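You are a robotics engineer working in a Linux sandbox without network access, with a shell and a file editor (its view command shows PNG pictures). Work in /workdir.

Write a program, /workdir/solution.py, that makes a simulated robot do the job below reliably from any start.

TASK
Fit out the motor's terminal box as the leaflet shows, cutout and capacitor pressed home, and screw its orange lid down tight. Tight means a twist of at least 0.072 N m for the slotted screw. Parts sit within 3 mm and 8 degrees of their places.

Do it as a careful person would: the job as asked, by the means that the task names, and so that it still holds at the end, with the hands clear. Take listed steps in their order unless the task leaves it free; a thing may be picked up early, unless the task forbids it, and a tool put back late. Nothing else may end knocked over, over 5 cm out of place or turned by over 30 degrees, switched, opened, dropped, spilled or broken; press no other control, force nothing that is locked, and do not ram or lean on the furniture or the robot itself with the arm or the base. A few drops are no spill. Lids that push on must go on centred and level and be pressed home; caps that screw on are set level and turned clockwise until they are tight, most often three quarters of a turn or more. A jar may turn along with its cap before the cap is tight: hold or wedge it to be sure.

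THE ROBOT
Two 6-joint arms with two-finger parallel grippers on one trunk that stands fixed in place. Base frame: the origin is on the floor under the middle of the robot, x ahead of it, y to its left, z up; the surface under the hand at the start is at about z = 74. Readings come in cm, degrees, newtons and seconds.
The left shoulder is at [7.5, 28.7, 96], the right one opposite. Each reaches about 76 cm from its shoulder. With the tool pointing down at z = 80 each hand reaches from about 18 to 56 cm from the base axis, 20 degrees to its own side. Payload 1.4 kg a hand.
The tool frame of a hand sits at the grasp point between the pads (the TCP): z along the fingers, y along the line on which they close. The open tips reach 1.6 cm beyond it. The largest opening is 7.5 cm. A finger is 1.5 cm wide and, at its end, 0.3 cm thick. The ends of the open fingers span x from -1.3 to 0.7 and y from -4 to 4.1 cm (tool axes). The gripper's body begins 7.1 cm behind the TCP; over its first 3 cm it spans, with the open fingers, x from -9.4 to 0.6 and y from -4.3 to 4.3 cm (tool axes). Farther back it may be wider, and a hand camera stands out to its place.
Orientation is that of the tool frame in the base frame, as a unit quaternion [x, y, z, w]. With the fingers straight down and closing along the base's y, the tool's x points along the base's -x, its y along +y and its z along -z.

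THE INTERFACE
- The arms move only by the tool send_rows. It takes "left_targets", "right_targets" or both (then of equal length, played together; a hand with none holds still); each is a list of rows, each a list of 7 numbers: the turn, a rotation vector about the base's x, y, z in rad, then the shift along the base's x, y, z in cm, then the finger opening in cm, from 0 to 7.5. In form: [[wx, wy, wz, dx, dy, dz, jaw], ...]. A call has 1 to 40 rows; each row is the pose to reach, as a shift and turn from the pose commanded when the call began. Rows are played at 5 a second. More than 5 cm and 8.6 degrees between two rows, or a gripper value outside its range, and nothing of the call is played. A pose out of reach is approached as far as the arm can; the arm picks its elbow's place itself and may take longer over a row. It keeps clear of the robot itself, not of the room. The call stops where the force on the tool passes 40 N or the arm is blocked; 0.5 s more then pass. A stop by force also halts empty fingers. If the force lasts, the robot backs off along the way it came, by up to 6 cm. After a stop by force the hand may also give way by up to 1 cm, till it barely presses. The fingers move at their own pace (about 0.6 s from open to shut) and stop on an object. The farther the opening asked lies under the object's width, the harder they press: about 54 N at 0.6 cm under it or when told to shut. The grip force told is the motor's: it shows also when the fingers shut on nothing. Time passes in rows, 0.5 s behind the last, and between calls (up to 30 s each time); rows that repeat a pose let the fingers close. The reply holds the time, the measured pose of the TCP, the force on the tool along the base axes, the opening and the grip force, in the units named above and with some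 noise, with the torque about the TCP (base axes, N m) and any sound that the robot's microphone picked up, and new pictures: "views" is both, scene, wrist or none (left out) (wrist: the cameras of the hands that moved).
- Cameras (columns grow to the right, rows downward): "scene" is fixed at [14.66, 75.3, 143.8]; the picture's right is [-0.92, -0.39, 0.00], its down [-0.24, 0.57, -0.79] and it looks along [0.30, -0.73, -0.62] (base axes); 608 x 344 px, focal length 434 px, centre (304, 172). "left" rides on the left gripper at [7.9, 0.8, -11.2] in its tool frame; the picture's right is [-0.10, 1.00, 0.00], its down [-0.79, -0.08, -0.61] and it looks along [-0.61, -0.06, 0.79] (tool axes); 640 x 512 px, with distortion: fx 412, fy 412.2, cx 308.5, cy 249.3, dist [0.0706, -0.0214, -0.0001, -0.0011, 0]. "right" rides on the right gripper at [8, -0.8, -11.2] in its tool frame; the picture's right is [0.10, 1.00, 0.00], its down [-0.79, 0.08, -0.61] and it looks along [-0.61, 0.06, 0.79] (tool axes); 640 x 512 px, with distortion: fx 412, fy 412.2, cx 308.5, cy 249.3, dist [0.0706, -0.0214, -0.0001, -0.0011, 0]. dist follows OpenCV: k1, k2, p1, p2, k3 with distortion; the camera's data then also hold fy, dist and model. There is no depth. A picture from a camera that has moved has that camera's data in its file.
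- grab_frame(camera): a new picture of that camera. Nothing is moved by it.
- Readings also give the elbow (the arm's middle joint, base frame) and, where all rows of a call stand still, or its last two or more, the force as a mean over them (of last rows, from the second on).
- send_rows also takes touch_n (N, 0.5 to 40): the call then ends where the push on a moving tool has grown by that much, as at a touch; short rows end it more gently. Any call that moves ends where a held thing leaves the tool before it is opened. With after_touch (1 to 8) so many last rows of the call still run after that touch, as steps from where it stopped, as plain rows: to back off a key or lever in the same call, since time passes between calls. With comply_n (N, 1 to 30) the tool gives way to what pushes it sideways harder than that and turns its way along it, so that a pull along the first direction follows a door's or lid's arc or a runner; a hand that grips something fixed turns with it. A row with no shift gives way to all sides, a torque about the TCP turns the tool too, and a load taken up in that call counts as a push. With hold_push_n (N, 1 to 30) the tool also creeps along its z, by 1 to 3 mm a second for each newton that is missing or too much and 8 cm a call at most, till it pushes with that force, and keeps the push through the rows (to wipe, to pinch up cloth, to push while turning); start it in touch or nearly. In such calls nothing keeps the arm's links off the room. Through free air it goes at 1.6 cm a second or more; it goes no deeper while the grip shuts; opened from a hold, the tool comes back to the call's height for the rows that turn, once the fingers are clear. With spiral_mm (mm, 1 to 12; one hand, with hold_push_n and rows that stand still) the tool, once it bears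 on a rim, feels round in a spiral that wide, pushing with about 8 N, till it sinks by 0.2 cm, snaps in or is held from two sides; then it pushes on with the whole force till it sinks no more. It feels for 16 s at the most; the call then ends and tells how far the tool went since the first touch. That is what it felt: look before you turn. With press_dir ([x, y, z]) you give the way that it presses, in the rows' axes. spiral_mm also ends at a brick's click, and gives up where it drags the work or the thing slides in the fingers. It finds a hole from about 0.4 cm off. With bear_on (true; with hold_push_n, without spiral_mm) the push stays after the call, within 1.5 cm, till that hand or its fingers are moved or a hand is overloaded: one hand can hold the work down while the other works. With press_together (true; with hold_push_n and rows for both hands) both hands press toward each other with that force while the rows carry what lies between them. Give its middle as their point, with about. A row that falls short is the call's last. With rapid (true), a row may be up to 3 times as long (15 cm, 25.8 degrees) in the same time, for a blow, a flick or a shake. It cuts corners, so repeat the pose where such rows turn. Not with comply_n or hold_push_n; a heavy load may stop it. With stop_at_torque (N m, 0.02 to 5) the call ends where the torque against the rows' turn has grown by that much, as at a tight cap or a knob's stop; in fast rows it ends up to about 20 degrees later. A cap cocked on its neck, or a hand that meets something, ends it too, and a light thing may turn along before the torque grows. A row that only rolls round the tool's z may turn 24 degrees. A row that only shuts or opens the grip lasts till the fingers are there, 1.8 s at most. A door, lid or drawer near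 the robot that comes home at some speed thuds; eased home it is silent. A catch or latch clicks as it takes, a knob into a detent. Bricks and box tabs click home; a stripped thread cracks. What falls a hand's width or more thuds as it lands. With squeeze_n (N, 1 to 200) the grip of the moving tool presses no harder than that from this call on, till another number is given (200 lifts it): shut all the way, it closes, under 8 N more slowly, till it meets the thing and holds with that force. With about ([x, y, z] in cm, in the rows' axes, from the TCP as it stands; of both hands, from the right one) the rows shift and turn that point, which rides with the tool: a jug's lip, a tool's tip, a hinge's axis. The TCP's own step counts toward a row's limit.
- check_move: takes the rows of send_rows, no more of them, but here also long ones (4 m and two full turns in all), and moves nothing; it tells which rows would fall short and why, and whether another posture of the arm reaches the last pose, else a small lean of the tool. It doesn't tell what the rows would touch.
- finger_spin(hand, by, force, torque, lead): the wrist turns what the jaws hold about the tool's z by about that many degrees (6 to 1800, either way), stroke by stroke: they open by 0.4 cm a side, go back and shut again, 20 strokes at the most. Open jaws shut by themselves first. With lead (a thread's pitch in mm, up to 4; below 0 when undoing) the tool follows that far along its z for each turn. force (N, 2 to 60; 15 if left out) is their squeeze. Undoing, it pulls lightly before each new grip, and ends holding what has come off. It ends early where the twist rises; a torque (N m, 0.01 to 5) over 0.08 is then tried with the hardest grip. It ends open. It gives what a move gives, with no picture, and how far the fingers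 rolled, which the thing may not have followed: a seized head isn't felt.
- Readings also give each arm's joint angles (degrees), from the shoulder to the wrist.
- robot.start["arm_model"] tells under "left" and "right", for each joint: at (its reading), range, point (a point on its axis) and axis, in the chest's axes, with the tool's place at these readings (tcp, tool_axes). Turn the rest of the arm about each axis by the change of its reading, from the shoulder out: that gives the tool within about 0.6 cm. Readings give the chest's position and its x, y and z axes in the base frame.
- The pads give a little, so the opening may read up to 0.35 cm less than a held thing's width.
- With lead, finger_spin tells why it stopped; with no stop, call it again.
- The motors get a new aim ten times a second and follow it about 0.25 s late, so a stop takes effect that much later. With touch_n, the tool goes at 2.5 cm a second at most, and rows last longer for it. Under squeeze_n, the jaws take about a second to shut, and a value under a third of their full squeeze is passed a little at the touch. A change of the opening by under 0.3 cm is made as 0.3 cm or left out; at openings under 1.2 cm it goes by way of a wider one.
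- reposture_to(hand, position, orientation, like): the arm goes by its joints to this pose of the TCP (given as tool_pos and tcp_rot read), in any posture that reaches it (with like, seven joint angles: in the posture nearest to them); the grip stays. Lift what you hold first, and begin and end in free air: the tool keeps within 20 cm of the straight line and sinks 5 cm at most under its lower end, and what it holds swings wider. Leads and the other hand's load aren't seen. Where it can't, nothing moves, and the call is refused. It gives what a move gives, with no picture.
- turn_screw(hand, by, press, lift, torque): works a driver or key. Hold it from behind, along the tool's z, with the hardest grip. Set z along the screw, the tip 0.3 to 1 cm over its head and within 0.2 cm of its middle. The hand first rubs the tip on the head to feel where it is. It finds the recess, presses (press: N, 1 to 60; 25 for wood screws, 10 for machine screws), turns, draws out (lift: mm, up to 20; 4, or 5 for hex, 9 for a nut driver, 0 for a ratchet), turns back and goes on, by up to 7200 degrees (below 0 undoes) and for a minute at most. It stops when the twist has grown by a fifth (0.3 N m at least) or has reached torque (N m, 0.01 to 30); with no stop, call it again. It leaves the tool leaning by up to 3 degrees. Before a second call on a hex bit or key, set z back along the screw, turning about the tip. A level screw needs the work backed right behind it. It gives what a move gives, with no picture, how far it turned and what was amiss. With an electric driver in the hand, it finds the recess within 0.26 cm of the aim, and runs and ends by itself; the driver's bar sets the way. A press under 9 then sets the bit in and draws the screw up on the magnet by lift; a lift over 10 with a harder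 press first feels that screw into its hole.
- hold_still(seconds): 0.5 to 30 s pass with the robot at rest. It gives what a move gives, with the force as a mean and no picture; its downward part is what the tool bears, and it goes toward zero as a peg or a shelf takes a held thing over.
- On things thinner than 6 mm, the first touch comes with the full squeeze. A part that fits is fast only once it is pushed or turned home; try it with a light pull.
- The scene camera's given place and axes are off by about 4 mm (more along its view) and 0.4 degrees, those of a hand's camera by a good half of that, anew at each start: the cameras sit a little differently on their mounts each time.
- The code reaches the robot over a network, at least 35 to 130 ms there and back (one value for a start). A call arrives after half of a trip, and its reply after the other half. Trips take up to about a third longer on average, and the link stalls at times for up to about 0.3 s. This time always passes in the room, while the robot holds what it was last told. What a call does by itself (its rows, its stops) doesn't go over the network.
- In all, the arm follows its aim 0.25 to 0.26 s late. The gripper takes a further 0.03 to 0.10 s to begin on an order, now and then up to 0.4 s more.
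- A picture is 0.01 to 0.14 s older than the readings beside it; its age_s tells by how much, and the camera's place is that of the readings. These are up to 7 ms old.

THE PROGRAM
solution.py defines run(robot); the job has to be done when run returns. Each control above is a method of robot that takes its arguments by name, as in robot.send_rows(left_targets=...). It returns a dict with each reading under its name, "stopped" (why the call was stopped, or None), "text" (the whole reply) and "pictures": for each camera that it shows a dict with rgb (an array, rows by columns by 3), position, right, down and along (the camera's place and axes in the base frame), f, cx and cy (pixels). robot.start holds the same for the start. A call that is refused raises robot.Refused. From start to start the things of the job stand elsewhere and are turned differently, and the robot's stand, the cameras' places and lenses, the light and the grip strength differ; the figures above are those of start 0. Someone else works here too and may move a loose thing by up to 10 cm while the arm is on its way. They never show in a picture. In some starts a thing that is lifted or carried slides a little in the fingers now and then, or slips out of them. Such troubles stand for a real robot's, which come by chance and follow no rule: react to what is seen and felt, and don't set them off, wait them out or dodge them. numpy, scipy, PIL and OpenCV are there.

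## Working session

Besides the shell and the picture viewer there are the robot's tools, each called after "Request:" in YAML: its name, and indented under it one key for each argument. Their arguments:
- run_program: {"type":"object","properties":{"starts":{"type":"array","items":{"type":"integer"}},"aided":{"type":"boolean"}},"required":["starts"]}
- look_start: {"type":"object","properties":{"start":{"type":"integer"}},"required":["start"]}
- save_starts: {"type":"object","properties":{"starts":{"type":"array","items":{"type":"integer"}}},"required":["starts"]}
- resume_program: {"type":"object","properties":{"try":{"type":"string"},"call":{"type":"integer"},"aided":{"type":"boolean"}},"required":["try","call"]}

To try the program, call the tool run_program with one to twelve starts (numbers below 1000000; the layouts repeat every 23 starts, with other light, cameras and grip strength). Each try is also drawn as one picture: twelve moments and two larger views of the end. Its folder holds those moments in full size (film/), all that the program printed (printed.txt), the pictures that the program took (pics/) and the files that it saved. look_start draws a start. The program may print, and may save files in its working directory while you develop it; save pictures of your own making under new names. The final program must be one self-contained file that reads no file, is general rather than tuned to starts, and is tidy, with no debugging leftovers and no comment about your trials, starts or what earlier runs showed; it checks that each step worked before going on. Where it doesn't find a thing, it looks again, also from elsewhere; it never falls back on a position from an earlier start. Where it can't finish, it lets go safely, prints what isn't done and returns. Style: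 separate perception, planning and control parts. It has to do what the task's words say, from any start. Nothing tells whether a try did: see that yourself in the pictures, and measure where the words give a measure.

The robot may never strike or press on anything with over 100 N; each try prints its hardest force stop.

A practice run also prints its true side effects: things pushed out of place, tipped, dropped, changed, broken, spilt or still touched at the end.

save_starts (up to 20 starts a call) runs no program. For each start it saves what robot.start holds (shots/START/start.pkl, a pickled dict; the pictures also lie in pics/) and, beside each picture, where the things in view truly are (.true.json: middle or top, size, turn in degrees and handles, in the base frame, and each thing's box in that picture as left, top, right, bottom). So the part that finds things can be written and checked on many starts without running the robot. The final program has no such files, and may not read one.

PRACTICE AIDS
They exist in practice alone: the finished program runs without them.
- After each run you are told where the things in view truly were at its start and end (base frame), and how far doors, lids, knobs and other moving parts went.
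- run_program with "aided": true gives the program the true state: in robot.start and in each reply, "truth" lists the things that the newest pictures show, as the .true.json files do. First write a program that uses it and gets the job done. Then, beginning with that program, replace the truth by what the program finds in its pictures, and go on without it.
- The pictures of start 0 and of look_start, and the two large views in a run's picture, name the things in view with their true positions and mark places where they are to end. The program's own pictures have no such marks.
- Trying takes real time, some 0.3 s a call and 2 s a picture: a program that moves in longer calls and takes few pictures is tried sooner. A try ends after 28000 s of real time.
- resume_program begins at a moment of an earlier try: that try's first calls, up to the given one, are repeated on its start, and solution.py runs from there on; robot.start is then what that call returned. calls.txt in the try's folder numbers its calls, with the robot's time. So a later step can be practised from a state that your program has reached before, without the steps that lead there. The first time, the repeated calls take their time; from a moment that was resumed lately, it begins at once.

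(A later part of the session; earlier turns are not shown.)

Request:
run_program:
  starts: [185,186,187,188,189,190,191,192,193,194,195,196]
  aided: true

```text
start 185: the program ran to its end; ended at 1532 s after 773 calls; force stops 0; side effects: none; picture: runs/087_start185/film.png
truly, at the start (base frame, cm): terminal block middle [44.2, 11.0, 74.7], turned 164.0 degrees; cable grommet middle [33.9, 17.0, 74.9], turned -128.0 degrees; hooded box lid middle [55.5, -28.9, 75.7], turned -15.0 degrees; thermal cutout middle [41.8, 15.8, 74.9], turned 120.0 degrees; run capacitor middle [54.6, 12.2, 75.5], turned 17.0 degrees; slotted screw middle [40.0, -4.1, 74.3], turned 103.0 degrees; slotted screw middle [34.6, 3.1, 74.3], turned 158.0 degrees; slotted screw middle [30.2, -29.0, 74.4], turned 37.0 degrees; slotted screw middle [30.6, -12.4, 74.3], turned -106.0 degrees; open pump motor middle [50.5, -5.9, 81.3], turned -90.0 degrees; flat screwdriver middle [60.0, 18.2, 85.3], turned -86.0 degrees
truly, at the end (base frame, cm): hooded box lid middle [50.5, -5.0, 89.9], turned 89.0 degrees; slotted screw middle [54.8, -10.5, 88.9], turned 150.0 degrees; slotted screw middle [46.2, -10.5, 88.5], turned 158.0 degrees; slotted screw middle [46.2, 0.5, 88.9], turned 112.0 degrees; blue wound pole middle [40.1, -50.0, 76.8], turned 0.0 degrees; yellow wound pole middle [40.1, -57.0, 76.8], turned 0.0 degrees; red wound pole middle [40.1, -64.0, 76.8], turned 0.0 degrees; blue wound pole middle [47.1, -50.0, 76.8], turned 0.0 degrees; yellow wound pole middle [47.1, -57.0, 76.8], turned 0.0 degrees; cross screwdriver middle [57.7, -50.5, 84.8], turned -107.0 degrees; red wound pole middle [47.1, -64.0, 76.8], turned 0.0 degrees
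twist [(0.01, 160.0, -155), (0.05, 158.0, -160), (0.06, 158.0, -165), (0.02, 158.0, -170), (0.02, 158.0, -175), (0.09, 157.0, -180)]
0:131 1:201 2:296 3:425 4:524 5:592 6:704 7:770 8:842 9:919 10:1289 11:1354 12:1456 13:1524 cpu 154
0 []

start 186: the program ran to its end; ended at 1887 s after 915 calls; force stops 0; side effects: none; picture: runs/087_start186/film.png
truly, at the start (base frame, cm): terminal block middle [21.0, 62.3, 74.7], turned 24.0 degrees; cable grommet middle [11.7, 60.5, 74.9], turned 143.0 degrees; hooded box lid middle [52.4, 33.7, 75.7], turned 117.0 degrees; thermal cutout middle [-6.1, 60.1, 74.9], turned 122.0 degrees; run capacitor middle [5.4, 62.4, 75.5], turned -120.0 degrees; slotted screw middle [27.1, 24.7, 74.4], turned -153.0 degrees; open pump motor middle [29.3, 49.2, 81.3], turned -45.0 degrees; flat screwdriver middle [18.9, 72.9, 85.3], turned -41.0 degrees; red wound pole middle [63.0, 0.8, 76.8], turned 45.0 degrees; yellow wound pole middle [58.1, 5.8, 76.8], turned 45.0 degrees; leaflet middle [51.3, 69.9, 87.3], turned -34.0 degrees; blue wound pole middle [53.1, 10.7, 76.8], turned 45.0 degrees
truly, at the end (base frame, cm): cable grommet middle [33.0, 45.5, 87.6], turned 135.0 degrees; hooded box lid middle [28.7, 49.9, 89.9], turned 135.0 degrees; slotted screw middle [29.5, 42.9, 88.5], turned -133.0 degrees; slotted screw middle [27.8, 56.8, 88.9], turned 126.0 degrees; slotted screw middle [35.6, 49.0, 88.9], turned -32.0 degrees; open pump motor middle [29.3, 49.2, 81.3], turned -45.0 degrees; flat screwdriver middle [18.9, 72.9, 85.3], turned -41.0 degrees; leaflet middle [51.3, 69.9, 87.3], turned -34.0 degrees
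twist [(-0.01, -131.0, -155), (0.08, -131.0, -160), (0.08, -132.0, -164), (0.11, -133.0, -169), (0.04, -133.0, -175)]
0:135 1:259 2:318 3:383 4:432 5:528 6:700 7:827 8:969 9:1177 10:1599 11:1694 12:1787 13:1873 cpu 214
4 ['252:lid is no longer where it was', '338:fingers did not close on the screw a', '589:fingertips meet the lid before the s', '799:t hand): the held thing left the too']

start 187: the program ran to its end; ended at 2254 s after 1185 calls; force stops 0; side effects: none; picture: runs/087_start187/film.png
truly, at the start (base frame, cm): terminal block middle [40.5, 16.2, 74.7], turned -112.0 degrees; cable grommet middle [49.7, 41.5, 74.9], turned -68.0 degrees; hooded box lid middle [52.1, -11.5, 75.7], turned 173.0 degrees; thermal cutout middle [30.6, 29.9, 74.9], turned -138.0 degrees; run capacitor middle [65.7, 15.1, 75.5], turned -35.0 degrees; slotted screw middle [35.8, 28.9, 74.3], turned 150.0 degrees; slotted screw middle [29.6, 8.4, 74.3], turned -176.0 degrees; slotted screw middle [39.5, 30.7, 74.4], turned -102.0 degrees; slotted screw middle [39.5, 22.1, 74.3], turned 130.0 degrees; yellow wound pole middle [40.1, -32.0, 76.8], turned 0.0 degrees; blue wound pole middle [40.1, -25.0, 76.8], turned 0.0 degrees; yellow wound pole middle [47.1, -32.0, 76.8], turned 0.0 degrees; blue wound pole middle [47.1, -25.0, 76.8], turned 0.0 degrees; red wound pole middle [40.1, -39.0, 76.8], turned 0.0 degrees; red wound pole middle [47.1, -39.0, 76.8], turned 0.0 degrees; cross screwdriver middle [57.7, -25.5, 84.8], turned -107.0 degrees
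truly, at the end (base frame, cm): cable grommet middle [50.5, 13.8, 87.6], turned -90.0 degrees; hooded box lid middle [50.5, 20.0, 89.9], turned 90.0 degrees; slotted screw middle [54.8, 14.5, 88.9], turned 87.0 degrees; red wound pole middle [47.1, -39.0, 76.8], turned 0.0 degrees; slot wedge middle [39.5, -70.0, 77.1], turned 0.0 degrees; slot wedge middle [44.5, -70.0, 77.1], turned 0.0 degrees; flat screwdriver middle [60.0, 43.2, 85.3], turned -86.0 degrees
twist [(0.03, -175.0, 155), (0.1, -176.0, 150), (0.11, -177.0, 145)]
0:131 1:223 2:275 3:424 4:477 5:613 6:689 7:807 8:1034 9:1090 10:2011 11:2078 12:2169 13:2243 cpu 186
40 ['519:fingertips meet the lid before the s', '620:ped in row 14 (left hand): the held ', '755:t hand): the held thing left the too', '763:ped in row 10 (left hand): the held ', '771:t hand): the held thing left the too', '779:t hand): the held thing left the too', '787:t hand): the held thing left the too', '795:t hand): the held thing left the too']

start 188: the program ran to its end; ended at 1755 s after 876 calls; force stops 0; side effects: none; picture: runs/087_start188/film.png
truly, at the start (base frame, cm): terminal block middle [35.9, 6.1, 74.7], turned 180.0 degrees; cable grommet middle [33.9, -13.7, 74.9], turned -34.0 degrees; hooded box lid middle [53.6, -30.8, 75.7], turned -82.0 degrees; thermal cutout middle [61.4, 31.4, 74.9], turned 158.0 degrees; run capacitor middle [31.1, 30.4, 75.5], turned -16.0 degrees; slotted screw middle [33.1, -4.5, 74.3], turned -113.0 degrees; slotted screw middle [38.9, -8.4, 74.3], turned -95.0 degrees; slotted screw middle [33.6, -25.1, 74.4], turned 21.0 degrees; slotted screw middle [39.9, -4.0, 74.4], turned 22.0 degrees; open pump motor middle [50.5, -0.9, 81.3], turned -90.0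 degrees; flat screwdriver middle [60.0, 23.2, 85.3], turned -86.0 degrees; blue wound pole middle [40.1, -45.0, 76.8], turned 0.0 degrees; blue wound pole middle [47.1, -45.0, 76.8], turned 0.0 degrees; cross screwdriver middle [57.7, -45.5, 84.8], turned -107.0 degrees
truly, at the end (base frame, cm): cable grommet middle [50.5, -6.2, 87.6], turned -90.0 degrees; hooded box lid middle [50.5, 0.0, 89.9], turned 89.0 degrees; slotted screw middle [46.2, 5.5, 88.9], turned 58.0 degrees; slotted screw middle [46.2, -5.5, 88.5], turned -174.0 degrees; slotted screw middle [54.8, 5.5, 88.9], turned -142.0 degrees; blue wound pole middle [40.1, -45.0, 76.8], turned 0.0 degrees; yellow wound pole middle [40.1, -52.0, 76.8], turned 0.0 degrees; red wound pole middle [40.1, -59.0, 76.8], turned 0.0 degrees; blue wound pole middle [47.1, -45.0, 76.8], turned 0.0 degrees; yellow wound pole middle [47.1, -52.0, 76.8], turned 0.0 degrees; red wound pole middle [47.1, -59.0, 76.8], turned 0.0 degrees; cross screwdriver middle [57.7, -45.5, 84.8], turned -107.0 degrees
twist [(-0.03, -174.0, -155), (0.06, -174.0, -159), (0.06, -174.0, -164), (0.11, -174.0, -170), (0.01, -174.0, -175), (0.04, -175.0, -179)]
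0:120 1:186 2:303 3:410 4:476 5:634 6:826 7:910 8:974 9:1126 10:1506 11:1570 12:1666 13:1744 cpu 181
3 ['298:ped in row 12 (right hand): the held', '319:box cannot be seen past the lid', '419:fingers did not close on the screw a']

start 189: the program ran to its end; ended at 2744 s after 1370 calls; force stops 0; side effects: none; picture: runs/087_start189/film.png
truly, at the start (base frame, cm): terminal block middle [35.5, -17.3, 74.7], turned -159.0 degrees; cable grommet middle [49.0, -6.3, 74.9], turned -123.0 degrees; hooded box lid middle [45.7, -57.1, 75.7], turned 133.0 degrees; thermal cutout middle [56.8, -13.1, 74.9], turned -96.0 degrees; run capacitor middle [65.8, -21.7, 75.5], turned -45.0 degrees; slotted screw middle [52.9, -7.5, 74.4], turned -166.0 degrees; slotted screw middle [39.8, -22.7, 74.4], turned 125.0 degrees; slotted screw middle [39.1, -12.9, 74.4], turned -115.0 degrees; open pump motor middle [49.2, -29.3, 81.3], turned -135.0 degrees; cross screwdriver middle [22.7, -65.9, 84.8], turned -152.0 degrees; blue wound pole middle [15.7, -58.1, 76.8], turned -45.0 degrees
truly, at the end (base frame, cm): terminal block middle [49.3, -25.0, 87.1], turned 45.0 degrees; cable grommet middle [45.4, -33.1, 87.6], turned -135.0 degrees; hooded box lid middle [49.8, -28.6, 89.9], turned -135.0 degrees; slotted screw middle [49.0, -35.6, 88.9], turned -96.0 degrees; slotted screw middle [56.8, -27.8, 88.9], turned 76.0 degrees; slotted screw middle [42.9, -29.5, 88.5], turned 65.0 degrees; cross screwdriver middle [22.7, -65.9, 84.8], turned -152.0 degrees; insulating disc middle [15.9, -72.5, 74.9], turned -135.0 degrees; open pump motor middle [49.2, -29.3, 81.3], turned -135.0 degrees
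twist [(-0.05, 65.0, -180), (0.01, 65.0, 176), (0.06, 65.0, 171), (0.04, 65.0, 166), (0.06, 65.0, 161)]
0:144 1:238 2:323 3:434 4:480 5:1645 6:1870 7:1985 8:2101 9:2163 10:2526 11:2592 12:2662 13:2738 cpu 245
10 ['277:lid is no longer where it was', '295:box cannot be seen past the lid', '413:lid does not go onto the box', '523:lid does not go onto the box', '638:lid does not go onto the box', "700:se was out of the right arm's reach", '811:lid does not go onto the box', '817:ht hand): the held thing left the to']

start 190: the program ran to its end; ended at 1952 s after 937 calls; force stops 0; side effects: none; picture: runs/087_start190/film.png
truly, at the start (base frame, cm): terminal block middle [38.4, -10.6, 74.7], turned -107.0 degrees; cable grommet middle [33.3, 11.4, 74.9], turned -93.0 degrees; hooded box lid middle [54.1, -24.9, 75.7], turned -178.0 degrees; thermal cutout middle [55.4, 27.9, 74.9], turned -138.0 degrees; run capacitor middle [44.4, 15.1, 75.5], turned -148.0 degrees; slotted screw middle [36.4, -24.4, 74.4], turned -72.0 degrees; slotted screw middle [39.7, 1.9, 74.3], turned 167.0 degrees; slotted screw middle [49.9, -37.8, 74.4], turned 154.0 degrees; open pump motor middle [50.5, -5.9, 81.3], turned -90.0 degrees; flat screwdriver middle [60.0, 18.2, 85.3], turned -86.0 degrees; blue wound pole middle [40.1, -50.0, 76.8], turned 0.0 degrees
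truly, at the end (base frame, cm): hooded box lid middle [50.5, -5.0, 89.9], turned -90.0 degrees; slotted screw middle [46.3, -10.6, 88.5], turned 109.0 degrees; slotted screw middle [46.2, 0.4, 88.9], turned 140.0 degrees; blue wound pole middle [40.1, -50.0, 76.8], turned 0.0 degrees; yellow wound pole middle [40.1, -57.0, 76.8], turned 0.0 degrees; red wound pole middle [40.1, -64.0, 76.8], turned 0.0 degrees; blue wound pole middle [47.1, -50.0, 76.8], turned 0.0 degrees; yellow wound pole middle [47.1, -57.0, 76.8], turned 0.0 degrees; cross screwdriver middle [57.7, -50.5, 84.8], turned -107.0 degrees; red wound pole middle [47.1, -64.0, 76.8], turned 0.0 degrees
twist [(0.0, 114.0, -160), (-0.01, 114.0, -165), (-0.03, 114.0, -170), (0.06, 113.0, -175), (0.06, 110.0, -180), (0.07, 108.0, 175)]
0:145 1:226 2:341 3:427 4:468 5:538 6:676 7:768 8:955 9:1323 10:1706 11:1769 12:1869 13:1941 cpu 240
4 ['475:fingers did not close on the screw a', '493:fingers did not close on the screw a', '648:ht hand): the held thing left the to', '788:ped in row 14 (right hand): the held']

start 191: the program ran to its end; ended at 2121 s after 1048 calls; force stops 0; side effects: none; picture: runs/087_start191/film.png
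truly, at the start (base frame, cm): terminal block middle [30.6, 14.9, 74.7], turned 70.0 degrees; cable grommet middle [50.1, 32.8, 74.9], turned 165.0 degrees; hooded box lid middle [62.8, -10.1, 75.7], turned 179.0 degrees; thermal cutout middle [31.6, 22.6, 74.9], turned 141.0 degrees; run capacitor middle [37.4, 18.3, 75.5], turned 121.0 degrees; slotted screw middle [38.4, 11.5, 74.4], turned 169.0 degrees; slotted screw middle [49.9, -14.9, 74.4], turned 124.0 degrees; slotted screw middle [30.3, 2.0, 74.4], turned 146.0 degrees; slotted screw middle [33.5, 7.5, 74.3], turned 54.0 degrees; open pump motor middle [50.5, 19.1, 81.3], turned -90.0 degrees; blue wound pole middle [40.1, -25.0, 76.8], turned 0.0 degrees; blue wound pole middle [47.1, -25.0, 76.8], turned 0.0 degrees; yellow wound pole middle [40.1, -32.0, 76.8], turned 0.0 degrees; yellow wound pole middle [47.1, -32.0, 76.8], turned 0.0 degrees; flat screwdriver middle [60.0, 43.2, 85.3], turned -86.0 degrees
truly, at the end (base frame, cm): cable grommet middle [50.6, 13.8, 87.6], turned 90.0 degrees; hooded box lid middle [50.5, 20.0, 89.9], turned 90.0 degrees; slotted screw middle [54.8, 14.5, 88.9], turned 11.0 degrees; red wound pole middle [47.1, -39.0, 76.8], turned 0.0 degrees; slot wedge middle [39.4, -70.0, 77.1], turned 0.0 degrees; flat screwdriver middle [60.0, 43.2, 85.3], turned -86.0 degrees
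twist [(0.01, -175.0, 155), (0.04, -175.0, 151), (0.05, -175.0, 146), (0.05, -175.0, 141), (0.04, -175.0, 136), (-0.06, -175.0, 131)]
0:156 1:216 2:268 3:360 4:469 5:605 6:752 7:940 8:1181 9:1295 10:1849 11:1930 12:2032 13:2109 cpu 209
12 ['468:fingertips meet the lid before the s', '593:fingertips meet the lid before the s', '841:ped in row 11 (left hand): the held ', '849:ped in row 11 (left hand): the held ', '857:ped in row 10 (left hand): the held ', '865:ped in row 10 (left hand): the held ', '873:ped in row 11 (left hand): the held ', '881:ped in row 11 (left hand): the held ']

start 192: the program ran to its end; ended at 1068 s after 338 calls; force stops 0; side effects: none; picture: runs/087_start192/film.png
truly, at the start (base frame, cm): terminal block middle [31.6, -6.8, 74.7], turned -145.0 degrees; cable grommet middle [60.0, 1.8, 74.9], turned 178.0 degrees; hooded box lid middle [61.6, -16.5, 75.7], turned -84.0 degrees; thermal cutout middle [50.6, -12.0, 74.9], turned -173.0 degrees; run capacitor middle [40.2, 28.7, 75.5], turned 174.0 degrees; slotted screw middle [35.5, -17.5, 74.3], turned 179.0 degrees; slotted screw middle [34.4, 7.3, 74.3], turned 72.0 degrees; slotted screw middle [36.1, -11.1, 74.4], turned 18.0 degrees; slotted screw middle [50.4, -19.6, 74.3], turned -171.0 degrees; yellow wound pole middle [40.1, -47.0, 76.8], turned 0.0 degrees; blue wound pole middle [40.1, -40.0, 76.8], turned 0.0 degrees; red wound pole middle [40.1, -54.0, 76.8], turned 0.0 degrees; yellow wound pole middle [47.1, -47.0, 76.8], turned 0.0 degrees; blue wound pole middle [47.1, -40.0, 76.8], turned 0.0 degrees; red wound pole middle [47.1, -54.0, 76.8], turned 0.0 degrees; open pump motor middle [50.5, 4.1, 81.3], turned -90.0 degrees
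truly, at the end (base frame, cm): terminal block middle [47.5, 7.2, 87.1], turned -90.0 degrees; cable grommet middle [59.7, 4.3, 74.9], turned -162.0 degrees; hooded box lid middle [61.6, -16.5, 75.7], turned -84.0 degrees; thermal cutout middle [47.5, 2.3, 87.5], turned 90.0 degrees; run capacitor middle [51.3, 5.0, 88.2], turned -90.0 degrees; yellow wound pole middle [40.1, -47.0, 76.8], turned 0.0 degrees; red wound pole middle [40.1, -54.0, 76.8], turned 0.0 degrees; yellow wound pole middle [47.1, -47.0, 76.8], turned 0.0 degrees; red wound pole middle [47.1, -54.0, 76.8], turned 0.0 degrees; blue wound pole middle [47.1, -40.0, 76.8], turned 0.0 degrees; cross screwdriver middle [57.7, -40.5, 84.8], turned -107.0 degrees
0:140 1:199 2:316 3:427 FAIL fit the grommet: the grommet lies where it cannot be gripped cpu 831
4 ['270:fingers did not close on the grommet', '294:fingers did not close on the grommet', '320:fingers did not close on the grommet', '334:grommet lies where it cannot be grip']

start 193: the program ran to its end; ended at 1568 s after 760 calls; force stops 0; side effects: none; picture: runs/087_start193/film.png
truly, at the start (base frame, cm): terminal block middle [29.8, -8.3, 74.7], turned 159.0 degrees; cable grommet middle [34.7, -10.7, 74.9], turned -33.0 degrees; hooded box lid middle [55.9, -32.5, 75.7], turned -32.0 degrees; thermal cutout middle [40.1, 3.3, 74.9], turned 180.0 degrees; run capacitor middle [34.5, 20.0, 75.5], turned 48.0 degrees; slotted screw middle [35.6, -4.7, 74.3], turned 110.0 degrees; slotted screw middle [40.5, 8.2, 74.4], turned -101.0 degrees; slotted screw middle [63.8, -13.8, 74.4], turned 144.0 degrees; slotted screw middle [35.3, -28.5, 74.3], turned 126.0 degrees; open pump motor middle [50.5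, -5.9, 81.3], turned -90.0 degrees; flat screwdriver middle [60.0, 18.2, 85.3], turned -86.0 degrees; blue wound pole middle [40.1, -50.0, 76.8], turned 0.0 degrees
truly, at the end (base frame, cm): hooded box lid middle [50.5, -5.0, 89.9], turned 90.0 degrees; slotted screw middle [46.2, 0.5, 88.9], turned 142.0 degrees; slotted screw middle [46.2, -10.5, 88.5], turned -97.0 degrees; blue wound pole middle [40.1, -50.0, 76.8], turned 0.0 degrees; yellow wound pole middle [40.1, -57.0, 76.8], turned 0.0 degrees; red wound pole middle [40.1, -64.0, 76.8], turned 0.0 degrees; blue wound pole middle [47.1, -50.0, 76.8], turned 0.0 degrees; yellow wound pole middle [47.1, -57.0, 76.8], turned 0.0 degrees; cross screwdriver middle [57.7, -50.5, 84.8], turned -107.0 degrees; red wound pole middle [47.1, -64.0, 76.8], turned 0.0 degrees
twist [(-0.01, -86.0, -155), (0.05, -86.0, -159), (0.09, -89.0, -164), (0.1, -92.0, -169), (0.11, -95.0, -174), (0.1, -98.0, -179)]
0:138 1:206 2:278 3:373 4:420 5:497 6:573 7:642 8:824 9:949 10:1318 11:1380 12:1485 13:1557 cpu 135
1 ['411:fingertips meet the lid before the s']

start 194: the program ran to its end; ended at 2046 s after 1003 calls; force stops 0; side effects: none; picture: runs/087_start194/film.png
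truly, at the start (base frame, cm): terminal block middle [34.1, -2.1, 74.7], turned -159.0 degrees; cable grommet middle [40.0, 9.3, 74.9], turned 54.0 degrees; hooded box lid middle [58.9, -30.8, 75.7], turned 9.0 degrees; thermal cutout middle [46.6, 20.7, 74.9], turned 147.0 degrees; run capacitor middle [34.6, 5.8, 75.5], turned -91.0 degrees; slotted screw middle [45.9, -37.1, 74.3], turned -163.0 degrees; slotted screw middle [49.5, -36.3, 74.3], turned 143.0 degrees; yellow wound pole middle [40.1, -52.0, 76.8], turned 0.0 degrees; blue wound pole middle [40.1, -45.0, 76.8], turned 0.0 degrees; red wound pole middle [40.1, -59.0, 76.8], turned 0.0 degrees; flat screwdriver middle [60.0, 23.2, 85.3], turned -86.0 degrees; yellow wound pole middle [47.1, -52.0, 76.8], turned 0.0 degrees; blue wound pole middle [47.1, -45.0, 76.8], turned 0.0 degrees; red wound pole middle [47.1, -59.0, 76.8], turned 0.0 degrees; cross screwdriver middle [57.7, -45.5, 84.8], turned -107.0 degrees; open pump motor middle [50.5, -0.9, 81.3], turned -90.0 degrees
truly, at the end (base frame, cm): cable grommet middle [50.5, -6.3, 87.6], turned 90.0 degrees; hooded box lid middle [50.5, 0.0, 89.9], turned 90.0 degrees; slotted screw middle [46.2, -5.5, 88.5], turned 166.0 degrees; slotted screw middle [46.2, 5.5, 88.9], turned -6.0 degrees; blue wound pole middle [40.1, -45.0, 76.8], turned 0.0 degrees; yellow wound pole middle [40.1, -52.0, 76.8], turned 0.0 degrees; red wound pole middle [40.1, -59.0, 76.8], turned 0.0 degrees; blue wound pole middle [47.1, -45.0, 76.8], turned 0.0 degrees; yellow wound pole middle [47.1, -52.0, 76.8], turned 0.0 degrees; red wound pole middle [47.1, -59.0, 76.8], turned 0.0 degrees; cross screwdriver middle [57.7, -45.5, 84.8], turned -107.0 degrees
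twist [(-0.01, 179.0, -160), (0.02, 176.0, -164), (0.07, 173.0, -169), (0.01, 171.0, -174), (0.08, 168.0, -179), (0.08, 165.0, 176)]
0:132 1:194 2:261 3:333 4:409 5:486 6:806 7:961 8:1080 9:1401 10:1808 11:1872 12:1972 13:2037 cpu 252
8 ['290:fingers did not close on the screw a', '331:fingertips meet the lid before the s', '360:fingers did not close on the screw a', '378:fingers did not close on the screw a', '469:fingers did not close on the screw a', '618:fingers did not close on the screw a', '634:fingers did not close on the screw a', '695:fingertips meet the lid before the s']

start 195: the program ran to its end; ended at 2234 s after 1062 calls; force stops 0; side effects: none; picture: runs/087_start195/film.png
truly, at the start (base frame, cm): terminal block middle [29.9, -23.6, 74.7], turned -5.0 degrees; cable grommet middle [17.5, -27.0, 74.9], turned -173.0 degrees; hooded box lid middle [32.4, -48.5, 75.7], turned 57.0 degrees; thermal cutout middle [53.6, 0.1, 74.9], turned -57.0 degrees; run capacitor middle [54.2, -8.4, 75.5], turned 170.0 degrees; slotted screw middle [34.7, -10.8, 74.3], turned 75.0 degrees; open pump motor middle [42.1, -29.3, 81.3], turned -135.0 degrees; cross screwdriver middle [15.7, -65.9, 84.8], turned -152.0 degrees; blue wound pole middle [8.6, -58.1, 76.8], turned -45.0 degrees; yellow wound pole middle [-1.3, -58.1, 76.8], turned -45.0 degrees; yellow wound pole middle [3.6, -63.0, 76.8], turned -45.0 degrees
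truly, at the end (base frame, cm): cable grommet middle [38.4, -33.2, 87.6], turned -134.0 degrees; hooded box lid middle [42.8, -28.6, 89.9], turned 45.0 degrees; slotted screw middle [43.5, -21.8, 88.9], turned 15.0 degrees; slotted screw middle [49.7, -27.8, 88.9], turned 33.0 degrees; slotted screw middle [42.0, -35.6, 88.9], turned -140.0 degrees; cross screwdriver middle [15.7, -65.9, 84.8], turned -152.0 degrees; open pump motor middle [42.1, -29.3, 81.3], turned -134.0 degrees; red wound pole middle [-1.3, -68.0, 76.8], turned -45.0 degrees; red wound pole middle [-6.3, -63.0, 76.8], turned -45.0 degrees; leaflet middle [57.2, -54.4, 87.3], turned -127.0 degrees
twist [(0.0, 53.0, -180), (0.0, 53.0, 176), (0.01, 53.0, 171), (0.01, 53.0, 165), (0.09, 53.0, 161), (0.04, 53.0, 156)]
0:138 1:213 2:497 3:558 4:684 5:749 6:933 7:1089 8:1383 9:1641 10:1995 11:2072 12:2143 13:2227 cpu 412
3 ['458:fingertips meet the lid before the s', '515:ht hand): the held thing left the to', '760:fingers did not close on the screw a']

start 196: the program ran to its end; ended at 2160 s after 1042 calls; force stops 0; side effects: none; picture: runs/087_start196/film.png
truly, at the start (base frame, cm): terminal block middle [59.5, 14.8, 74.7], turned -143.0 degrees; cable grommet middle [33.3, 20.7, 74.9], turned 25.0 degrees; hooded box lid middle [52.6, -21.7, 75.7], turned 103.0 degrees; thermal cutout middle [47.6, 15.3, 74.9], turned 137.0 degrees; run capacitor middle [32.5, 6.4, 75.5], turned -149.0 degrees; slotted screw middle [32.5, -5.1, 74.4], turned 170.0 degrees; slotted screw middle [36.2, -1.4, 74.3], turned 134.0 degrees; slotted screw middle [38.5, -6.0, 74.3], turned 150.0 degrees; blue wound pole middle [40.1, -45.0, 76.8], turned 0.0 degrees; yellow wound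 pole middle [40.1, -52.0, 76.8], turned 0.0 degrees; red wound pole middle [40.1, -59.0, 76.8], turned 0.0 degrees; blue wound pole middle [47.1, -45.0, 76.8], turned 0.0 degrees; open pump motor middle [50.5, -0.9, 81.3], turned -90.0 degrees; yellow wound pole middle [47.1, -52.0, 76.8], turned 0.0 degrees; cross screwdriver middle [57.7, -45.5, 84.8], turned -107.0 degrees; flat screwdriver middle [60.0, 23.2, 85.3], turned -86.0 degrees
truly, at the end (base frame, cm): cable grommet middle [50.6, -6.2, 87.6], turned -90.0 degrees; hooded box lid middle [50.5, 0.0, 89.9], turned 90.0 degrees; slotted screw middle [46.2, -5.5, 88.5], turned 127.0 degrees; slotted screw middle [54.8, 5.5, 88.9], turned -142.0 degrees; slotted screw middle [46.2, 5.5, 88.9], turned 59.0 degrees; blue wound pole middle [40.1, -45.0, 76.8], turned 0.0 degrees; yellow wound pole middle [40.1, -52.0, 76.8], turned 0.0 degrees; red wound pole middle [40.1, -59.0, 76.8], turned 0.0 degrees; blue wound pole middle [47.1, -45.0, 76.8], turned 0.0 degrees; yellow wound pole middle [47.1, -52.0, 76.8], turned 0.0 degrees; red wound pole middle [47.1, -59.0, 76.8], turned 0.0 degrees; cross screwdriver middle [57.7, -45.5, 84.8], turned -107.0 degrees
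twist [(0.08, 127.0, -160), (0.08, 127.0, -164), (0.09, 127.0, -169), (0.08, 127.0, -174), (0.01, 127.0, -179), (0.03, 126.0, 176)]
0:127 1:228 2:285 3:384 4:465 5:529 6:662 7:772 8:886 9:1132 10:1914 11:1980 12:2075 13:2148 cpu 210
20 ['537:t hand): the held thing left the too', '731:ped in row 19 (right hand): the held', '739:ped in row 19 (right hand): the held', '754:ped in row 15 (right hand): the held', '762:ped in row 20 (right hand): the held', '771:ped in row 12 (right hand): the held', '779:ped in row 16 (right hand): the held', '787:ped in row 16 (right hand): the held']
```

```bash
cd /workdir; grep -n "TIGHT_TORQUE\|STROKE_" src/*.py | grep "=" | head; for k in 185 194 193; do echo == $k; grep -n "STROKES" runs/087_start$k/log.txt | head -1; awk '/STROKES/{c++} c==1' runs/087_start$k/log.txt | cut -c1-230 | tail -16; done
```

```text
src/40_planning.py:8:STROKE_OPENING, STROKE_LIFT, FORK = 1.8, 1.5, 0.55
src/40_planning.py:681:            cost = sum(space.work_cost(shift(z=z) @ tools[:72], STROKE_OPENING, 0.1) for z in (0.3, STROKE_LIFT))
src/60_job.py:9:TIGHT_TORQUE, STROKE_PRESS = 0.12, 0.25
src/70_fitting.py:268:        self.commands, self.sure, self.press = None, 0, STROKE_PRESS
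src/70_fitting.py:299:            self.hand.follow([self.hand.arm.solve(shift(z=STROKE_LIFT) @ self.commands[step])] * 3)
src/70_fitting.py:308:            hand.follow([*postures[1:], postures[-1]], stop_at_torque=TIGHT_TORQUE)
src/70_fitting.py:314:        hand.follow(hand.arm.solve(shift(z=STROKE_LIFT) @ self.commands[[reached, *range(reached, -1, -1)]]))
src/80_steps.py:159:            self.travel(hand, hand.arm.solve(shift(z=STROKE_LIFT + 1) @ plan[1][0]), STROKE_OPENING)
== 185
183:[524 t=919] STROKES ('right', 180, -40)
 591 hold [0.11 0.07 0.09] 0.78 0.85 -> (175.0, False) [(0.4, 18), (0.4, -104), (0.3, 90)]
 598 hold [0.12 0.16 0.12] 0.78 0.85 -> (175.0, False) [(0.4, 18), (0.4, -104), (0.3, 90)]
 608 hold [0.14 0.07 0.11] 0.78 0.81 -> (175.0, False) [(0.4, 18), (0.4, -104), (0.0, -64)]
 616 hold [ 0.21 -0.01  0.08] 0.78 0.77 -> (175.0, False) [(0.4, 18), (0.4, -104), (-0.1, 122)]
 624 hold [0.13 0.03 0.08] 0.78 0.78  [625 t=1231.1] stopped in row 11 (right hand): the torque grew by the amount asked; the commanded pose is now the measured one
[626 t=1232] TROUBLE stopped in row 11 (right hand): the torque grew by the amount asked; the commanded pose is now the measured one
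 -> (50.0, False) [(0.4, 18), (0.4, -104), (-0.1, -50)]
 631 hold [ 0.19 -0.04  0.13] 0.74 0.82  [632 t=1244.5] stopped in row 7 (right hand): the torque grew by the amount asked; the commanded pose is now the measured one
[633 t=1245] TROUBLE stopped in row 7 (right hand): the torque grew by the amount asked; the commanded pose is now the measured one
 -> (30.0, True) [(0.4, 18), (0.4, -104), (-0.1, -98)]
 638 hold [0.13 0.02 0.06] 0.78 0.79  [639 t=1254.7] stopped in row 3 (right hand): the torque grew by the amount asked; the commanded pose is now the measured one
[640 t=1256] TROUBLE stopped in row 3 (right hand): the torque grew by the amount asked; the commanded pose is now the measured one
 -> (5.0, True) [(0.4, 18), (0.4, -104), (-0.1, -110)]
 645 hold [0.17 0.08 0.08] 0.78 0.82[670 t=1289] head -0.01791956691945984 [(4.3, -5.5, 0.4, 0, 18.0), (4.3, 5.5, 0.4, 0, -104.0), (-4.3, -5.5, -0.1, 0, -112.0), (-4.3, 5.5, 0.4, 0, -77.0)]
CHECKPOINT s10 call 670 t=1288.9
[670 t=1289] ===== tighten the screw in hole 4
== 194
267:[749 t=1401] STROKES ('right', 165, -45)
 824 hold [0.08 0.   0.15] 0.77 0.82 -> (160.0, False) [(0.3, 176), (0.4, 10), (0.4, -156)]
 831 hold [0.07 0.08 0.12] 0.77 0.82 -> (160.0, False) [(0.3, 176), (0.4, 10), (0.4, -156)]
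 838 hold [ 0.08 -0.01  0.18] 0.77 0.82 -> (160.0, False) [(0.3, 176), (0.4, 10), (0.4, -156)]
 848 hold [0.06 0.12 0.16] 0.77 0.85 -> (160.0, False) [(0.0, -132), (0.4, 10), (0.4, -156)]
 856 hold [0.06 0.01 0.12] 0.77 0.86  [858 t=1744.9] stopped in row 12 (right hand): the torque grew by the amount asked; the commanded pose is now the measured one
[859 t=1746] TROUBLE stopped in row 12 (right hand): the torque grew by the amount asked; the commanded pose is now the measured one
 -> (155.0, False) [(-0.1, 66), (0.4, 10), (0.4, -156)]
 867 hold [0.07 0.11 0.14] 0.77 0.84  [868 t=1765.6] stopped in row 3 (right hand): the torque grew by the amount asked; the commanded pose is now the measured one
[869 t=1766] TROUBLE stopped in row 3 (right hand): the torque grew by the amount asked; the commanded pose is now the measured one
 -> (5.0, True) [(-0.1, -88), (0.4, 10), (0.4, -156)]
 874 hold [0.06 0.12 0.12] 0.73 0.87  [875 t=1775.3] stopped in row 3 (right hand): the torque grew by the amount asked; the commanded pose is now the measured one
[876 t=1776] TROUBLE stopped in row 3 (right hand): the torque grew by the amount asked; the commanded pose is now the measured one
 -> (5.0, True) [(-0.1, -91), (0.4, 10), (0.4, -156)]
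 881 hold [0.08 0.07 0.14] 0.73 0.85[905 t=1808] head 0.1014513025882735 [(-4.3, -5.5, -0.1, 0, -105.0), (-4.3, 5.5, 0.4, 0, -139.0), (4.3, 5.5, 0.4, 0, -156.0)]
CHECKPOINT s10 call 905 t=1808.2
[905 t=1808] ===== tighten the screw in hole 4
== 193
197:[527 t=949] STROKES ('right', 180, -40)
 572 hold [0.09 0.03 0.07] 0.77 0.78 -> (175.0, False) [(0.4, 18), (0.4, -43), (0.4, -138), (0.3, -166)]
 579 hold [ 0.13 -0.02  0.06] 0.77 0.78 -> (175.0, False) [(0.4, 18), (0.4, -43), (0.4, -138), (0.3, -166)]
 586 hold [0.09 0.04 0.04] 0.77 0.78 -> (175.0, False) [(0.4, 18), (0.4, -43), (0.4, -138), (0.3, -166)]
 593 hold [ 0.13 -0.03  0.07] 0.77 0.78 -> (175.0, False) [(0.4, 18), (0.4, -43), (0.4, -138), (0.3, -166)]
 600 hold [ 0.14 -0.01  0.06] 0.77 0.78 -> (175.0, False) [(0.4, 18), (0.4, -43), (0.4, -138), (0.3, -166)]
 607 hold [ 0.14 -0.04  0.05] 0.77 0.78 -> (175.0, False) [(0.4, 18), (0.4, -43), (0.4, -138), (0.3, -166)]
 614 hold [ 0.12 -0.09  0.06] 0.77 0.78 -> (175.0, False) [(0.4, 18), (0.4, -43), (0.4, -138), (0.3, -166)]
 622 hold [ 0.19 -0.07  0.02] 0.74 0.82  [623 t=1273.2] stopped in row 6 (right hand): the torque grew by the amount asked; the commanded pose is now the measured one
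[624 t=1274] TROUBLE stopped in row 6 (right hand): the torque grew by the amount asked; the commanded pose is now the measured one
 -> (25.0, True) [(0.4, 18), (0.4, -43), (0.4, -138), (-0.1, 33)]
 629 hold [0.07 0.22 0.03] 0.75 0.85  [630 t=1284.3] stopped in row 4 (right hand): the torque grew by the amount asked; the commanded pose is now the measured one
[631 t=1285] TROUBLE stopped in row 4 (right hand): the torque grew by the amount asked; the commanded pose is now the measured one
 -> (15.0, True) [(0.4, 18), (0.4, -43), (0.4, -138), (-0.1, 18)]
 636 hold [0.09 0.17 0.03] 0.74 0.83[660 t=1318] head 0.03721792610579655 [(-4.3, 5.5, 0.4, 0, -43.0), (4.3, 5.5, 0.4, 0, -138.0), (-4.3, -5.5, -0.1, 0, -8.0)]
CHECKPOINT s10 call 660 t=1317.8
[660 t=1318] ===== tighten the screw in hole 4
```

```bash
cd /workdir && cat src/50_control.py; grep -n "def plan_strokes" -B3 -A40 src/40_planning.py
```

```text
# ======================================================================================
# Control of one arm. Poses and postures are true ones: the readings corrected by the calibration.
# ======================================================================================

PLAY, STRAIGHTEST_ELBOW, MOST_GIVE = np.radians([1.1, 28.0, 10.0])
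HARDEST_PRESS, EMPTY = 30, 0.25


class Trouble(Exception):
    """A step went wrong in a way that looking again and starting over may mend."""


class Stopped(Trouble):
    """The robot ended a call early."""


class Missing(Trouble):
    """A part was not found, or something else is wrong that starting over will not mend."""


class Hand:
    def __init__(self, robot, name):
        self.robot, self.name = robot, name
        self.told, self.arm, self.mount, self.wood = Arm(name), Arm(name), CAMERA_MOUNT[name], None
        self.snapped, self.anchored, self.misses = False, True, []
        self.take(robot.start)
        self.command, self.lead = self.read.copy(), np.zeros(6)
        self.jaw = float(np.clip(self.opening, 0, FULL_OPENING))

    def take(self, reply):
        """Fuses the rounded joint angles and the rounded tool pose of a reply."""
        name, side = self.name, 1 if self.name == "left" else -1
        angles = np.radians(reply[name + "_joint angles"])[[0, 1, 3, 4, 5, 6]]
        joints = (angles - (0, 0, 0, 0, np.pi / 2, 0)) * (-side, 1, 1, 1, side, side)
        tool = frame(Rotation.from_quat(reply[name + "_tcp_rot"]).as_matrix(), reply[name + "_tool_pos"])
        model = self.told.forward(joints)
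        miss = np.r_[log_rot(tool[:3, :3] @ model[:3, :3].T), tool[:3, 3] - model[:3, 3], np.zeros(6)]
        scale = np.r_[[1e-3] * 3, [7e-3] * 3, [6e-4] * 6]
        rows = np.vstack([self.told.jacobian(joints), np.eye(6)]) / scale[:, None]
        self.read = joints + np.linalg.lstsq(rows, miss / scale, rcond=None)[0]
        self.opening, self.force = reply[name + "_opening"], np.array(reply[name + "_force"])
        self.reply = reply

    @property
    def posture(self):
        return self.read + self.arm.error(self.read)

    @property
    def pose(self):
        return self.arm.forward(self.posture)

    def play(self, commands, jaws, **options):
        """Plays one row for each command (joint angles as they are read)."""
        origin, tools = self.told.forward(self.command), self.told.forward(np.array(commands))
        rows = np.c_[log_rot(tools[:, :3, :3] @ origin[:3, :3].T), tools[:, :3, 3] - origin[:3, 3], jaws]
        try:
            self.take(self.robot.send_rows(**{self.name + "_targets": rows.tolist()}, **options))
        except self.robot.Refused as refusal:
            raise Stopped(f"a move was refused ({refusal})") from refusal
        self.command, self.jaw = commands[-1], jaws[-1]
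        self.snapped |= "snap" in self.reply["text"] or "click" in self.reply["text"]
        if self.reply["stopped"] or "out of reach" in self.reply["text"]:
            reason = self.reply["stopped"] or f"a pose was out of the {self.name} arm's reach"
            self.anchor()
            raise Stopped(reason)

    def anchor(self):
        """Commands the pose that is read. Rows count from the commanded pose, which a stop leaves unknown."""
        self.command, self.lead, self.anchored = self.read.copy(), np.zeros(6), False
        tool = self.told.forward(self.command)
        pose = {"position": tool[:3, 3].tolist(), "orientation": Rotation.from_matrix(tool[:3, :3]).as_quat().tolist()}
        with contextlib.suppress(self.robot.Refused):
            self.take(self.robot.reposture_to(hand=self.name, like=list(self.reply[self.name + "_joint angles"]), **pose))
            self.anchored = not self.reply["stopped"]

    def send(self, commands, pace=1.0, **options):
        """Goes through commands, split into rows of a length that the robot takes. The elbow is kept bent, as a
        stretched arm neither keeps its course nor reads forces well."""
        rows, last = [], self.command
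        for command in commands:
            command = command + max(STRAIGHTEST_ELBOW - command[2], 0) * np.array([0, -0.5, 1, -0.5, 0, 0])
            probe = self.told.forward(last + (command - last) * np.linspace(0, 1, 9)[:, None])
            length = np.linalg.norm(np.diff(probe[:, :3, 3], axis=0), axis=1).max() * 8 / 3.5
            turn = max(angle_between(probe[:-1], probe[1:]).max() * 8 / 8.0, np.degrees(np.abs(command - last).max()) / 9.0)
            count = int(max(length, turn) / pace) + 1
            rows += [last + (command - last) * k / count for k in range(1, count + 1)]
            last = command
        for first in range(0, len(rows), 20):
            self.play(rows[first : first + 20], [self.jaw] * len(rows[first : first + 20]), **options)

    def rest(self, rows=2):
        self.send([self.command] * rows)

    def follow(self, postures, pace=1.0, **options):
        self.send([q - self.arm.error(q - self.arm.offsets) + self.lead for q in postures], pace, **options)

    def reach(self, pose, pace=0.5, **options):
        """Goes straight to a pose."""
        here = self.pose
        turn, way = log_rot(pose[:3, :3] @ here[:3, :3].T), pose[:3, 3] - here[:3, 3]
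        count = int(max(np.linalg.norm(way) / 3.0, np.degrees(np.linalg.norm(turn)) / 6.0) / pace) + 1
        shares = np.arange(1, count + 1) / count
        poses = np.array([frame(exp_rot(s * turn) @ here[:3, :3], here[:3, 3] + s * way) for s in shares])
        self.follow(self.arm.solve(poses), **options)

    def settle(self, pose, tolerance=(0.08, 0.08, 0.2), tries=4, point=(0, 0, TIP_Z)):
        """Goes to a pose in free air and corrects the command till the arm has come to rest close to it."""
        goal = self.arm.solve(pose)
        for _ in range(tries):
            self.reach(pose)
            miss = (apply(pose, [point]) - apply(self.pose, [point]))[0]
            if np.all(np.abs(miss) < tolerance) and angle_between(pose, self.pose) < 1.0:
                return True
            self.lead = np.clip(self.lead + 0.7 * (goal - self.posture), -0.08, 0.08)
        return False

    def dip(self, pose, high, low):
        """Rises to one height over a pose and comes straight down to another. Every joint comes in from the same
        side each time, so that friction and play shift the landing by the same amount."""
        line = self.arm.solve(np.array([shift(z=z) @ pose for z in np.linspace(high, low, int((high - low) / 0.25) + 2)]))
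        way = (line[0] - line[-1]) / (high - low)
        aside = np.where(way > 0, 1, -1) * np.maximum(PLAY - 0.7 * np.abs(way), 0) * (1, 0.3, 0, 0, 1, 1)
        self.lead = np.zeros(6)
        self.follow([line[0], line[0] + aside, line[0] + aside, line[0] + 0.3 * aside, line[0], *line, line[-1]])

    def land(self, pose, high, low, tries=6):
        """Dips over a pose till the readings say that the tool is right above it; returns the pose commanded."""
        command = pose
        for count in range(tries):
            self.dip(command, high, low)
            miss = twist(inverse(self.pose) @ shift(z=low) @ pose)
            if np.linalg.norm(miss * (6, 6, 6, 1, 1, 0.4)) < 0.05 + 0.015 * count:
                break
            command = command @ from_twist(miss / (1 + 0.3 * count))
        return command

    def bear(self, pose, point, newtons, rows=2):
        """Pushes straight down at a point: each joint is commanded on by as much as it gives under that load.
        Returns False if it has to push less hard, as the robot would take the arm for blocked."""
        posture = self.arm.solve(pose)
        give = self.arm.give(posture, point, newtons)
        excess = max(np.abs(give).max() / MOST_GIVE, 1.0)
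        self.follow([posture + give / excess] * rows, 0.5)
        return excess == 1.0

    def press(self, pose, point):
        """Pushes down harder and harder till something snaps: as far as it can by the joints' give, and from there
        on by letting the robot creep."""
        bearing = True
        for newtons in (*range(4, HARDEST_PRESS, 3), *[HARDEST_PRESS] * 5):
            if self.snapped:
                break
            if bearing:
                bearing = self.bear(pose, point, newtons) and newtons < 24
            else:
                self.play([self.command] * 8, [self.jaw] * 8, hold_push_n=newtons, press_dir=[0, 0, -1])
                self.anchored = False
        if not self.anchored:
            self.anchor()

    def ease(self):
        """Takes back whatever the arm presses with."""
        self.lead = np.zeros(6)
        self.follow([self.posture], 0.5)

    def set_jaw(self, opening, squeeze=200):
        self.jaw = float(np.clip(opening, 0, FULL_OPENING))
        self.send([self.command], squeeze_n=squeeze)

    def look(self):
        view = View(self.robot.grab_frame(camera=self.name)["pictures"][self.name])
        view.read = self.told.solve(view.pose @ inverse(CAMERA_MOUNT[self.name]))
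        view.hand, view.opening = self.name, self.opening
        return self.place(view)

    def place(self, view):
        """Gives one of this hand's views the camera pose that the present calibration implies."""
        view.tool = self.arm.forward(view.read + self.arm.error(view.read))
        view.pose, view.wood = view.tool @ self.mount, self.wood
        view.blind = view.paint(finger_shape(view.opening, np.vstack([FINGER, FINGER_ROOT[1:]])), view.tool, 3)
        view.blind[BODY_ROW:] = True
        return view
672-    return (name, tool) if np.isfinite(cost) else None
673-
674-
675:def plan_strokes(spaces, hole):
676-    """The arm and the tool's poses for the longest clockwise turn of a screw's head; None if it is too short."""
677-    yaws, options = np.arange(720, 0, -5), [(10, None)]
678-    for space in spaces:
679-        for tilt in range(-70, 46, 5):
680-            tools = frame(rz(yaws), hole) @ fingertips(tilt)
681-            cost = sum(space.work_cost(shift(z=z) @ tools[:72], STROKE_OPENING, 0.1) for z in (0.3, STROKE_LIFT))
682-            smooth = np.abs(np.diff(space.arm.solve(tools), axis=0, prepend=0)).max(1) < 0.3
683-            runs, count = ndimage.label(np.tile(np.isfinite(cost), 2) & smooth)
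684-            for run in (np.flatnonzero(runs == k + 1)[:40] for k in range(count)):
685-                merit = 5 * (len(run) - 1) / (1 + 0.02 * cost[run % 72].mean() + 0.1 * (tilt > 0) + 0.03 * max(-45 - tilt, 0))
686-                options.append((merit, (space.name, tools[run])))
687-    return max(options, key=first)[1]
688-
689-
690-class Doubt:
691-    """Guesses at how far a held part truly is from where the pictures put it, which is least sure along the line
692-    of sight. Each touch-down that is stopped makes some of them less likely."""
693-
694-    def __init__(self, sight, spread, farther, rng, count=4000):
695-        along = 0.11 * rng.standard_t(3, (count, 1))
696-        along = farther + spread * np.where(np.abs(along) < 0.58, along, 0)
697-        self.errors = spread * rng.normal(0, 0.04, (count, 3)) + along * sight
698-        self.sight, self.weights, self.rng = sight, np.full(count, 1 / count), rng
699-
700-    def seen_to_move(self, by):
701-        """The part has slid by this much, or it only seems so."""
702-        count = len(self.errors)
703-        along = self.rng.normal(0, np.linalg.norm(by) / 2, (count, 1))
704-        self.errors += along * self.sight - self.rng.uniform(0, 1, (count, 1)) * by
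705-
706-    def stopped_at(self, offset, ledges):
707-        truly = offset + self.errors
708-        aside = np.linalg.norm(truly[:, :2], axis=1)
709-        chance = 0.004 + 0.08 * ((truly[:, 2] < max(ledges)) & (aside < 0.2))
710-        for height, (inner, outer) in ledges.items():
711-            over = (0.15 + ramp(aside - inner, -0.045, 0.045)) * (1 - ramp(aside - outer, 0, 0.1))
712-            chance += over * np.exp(-0.5 * ((truly[:, 2] - height) / 0.06) ** 2)
713-        self.weights *= chance
714-        self.weights /= self.weights.sum()
715-
```

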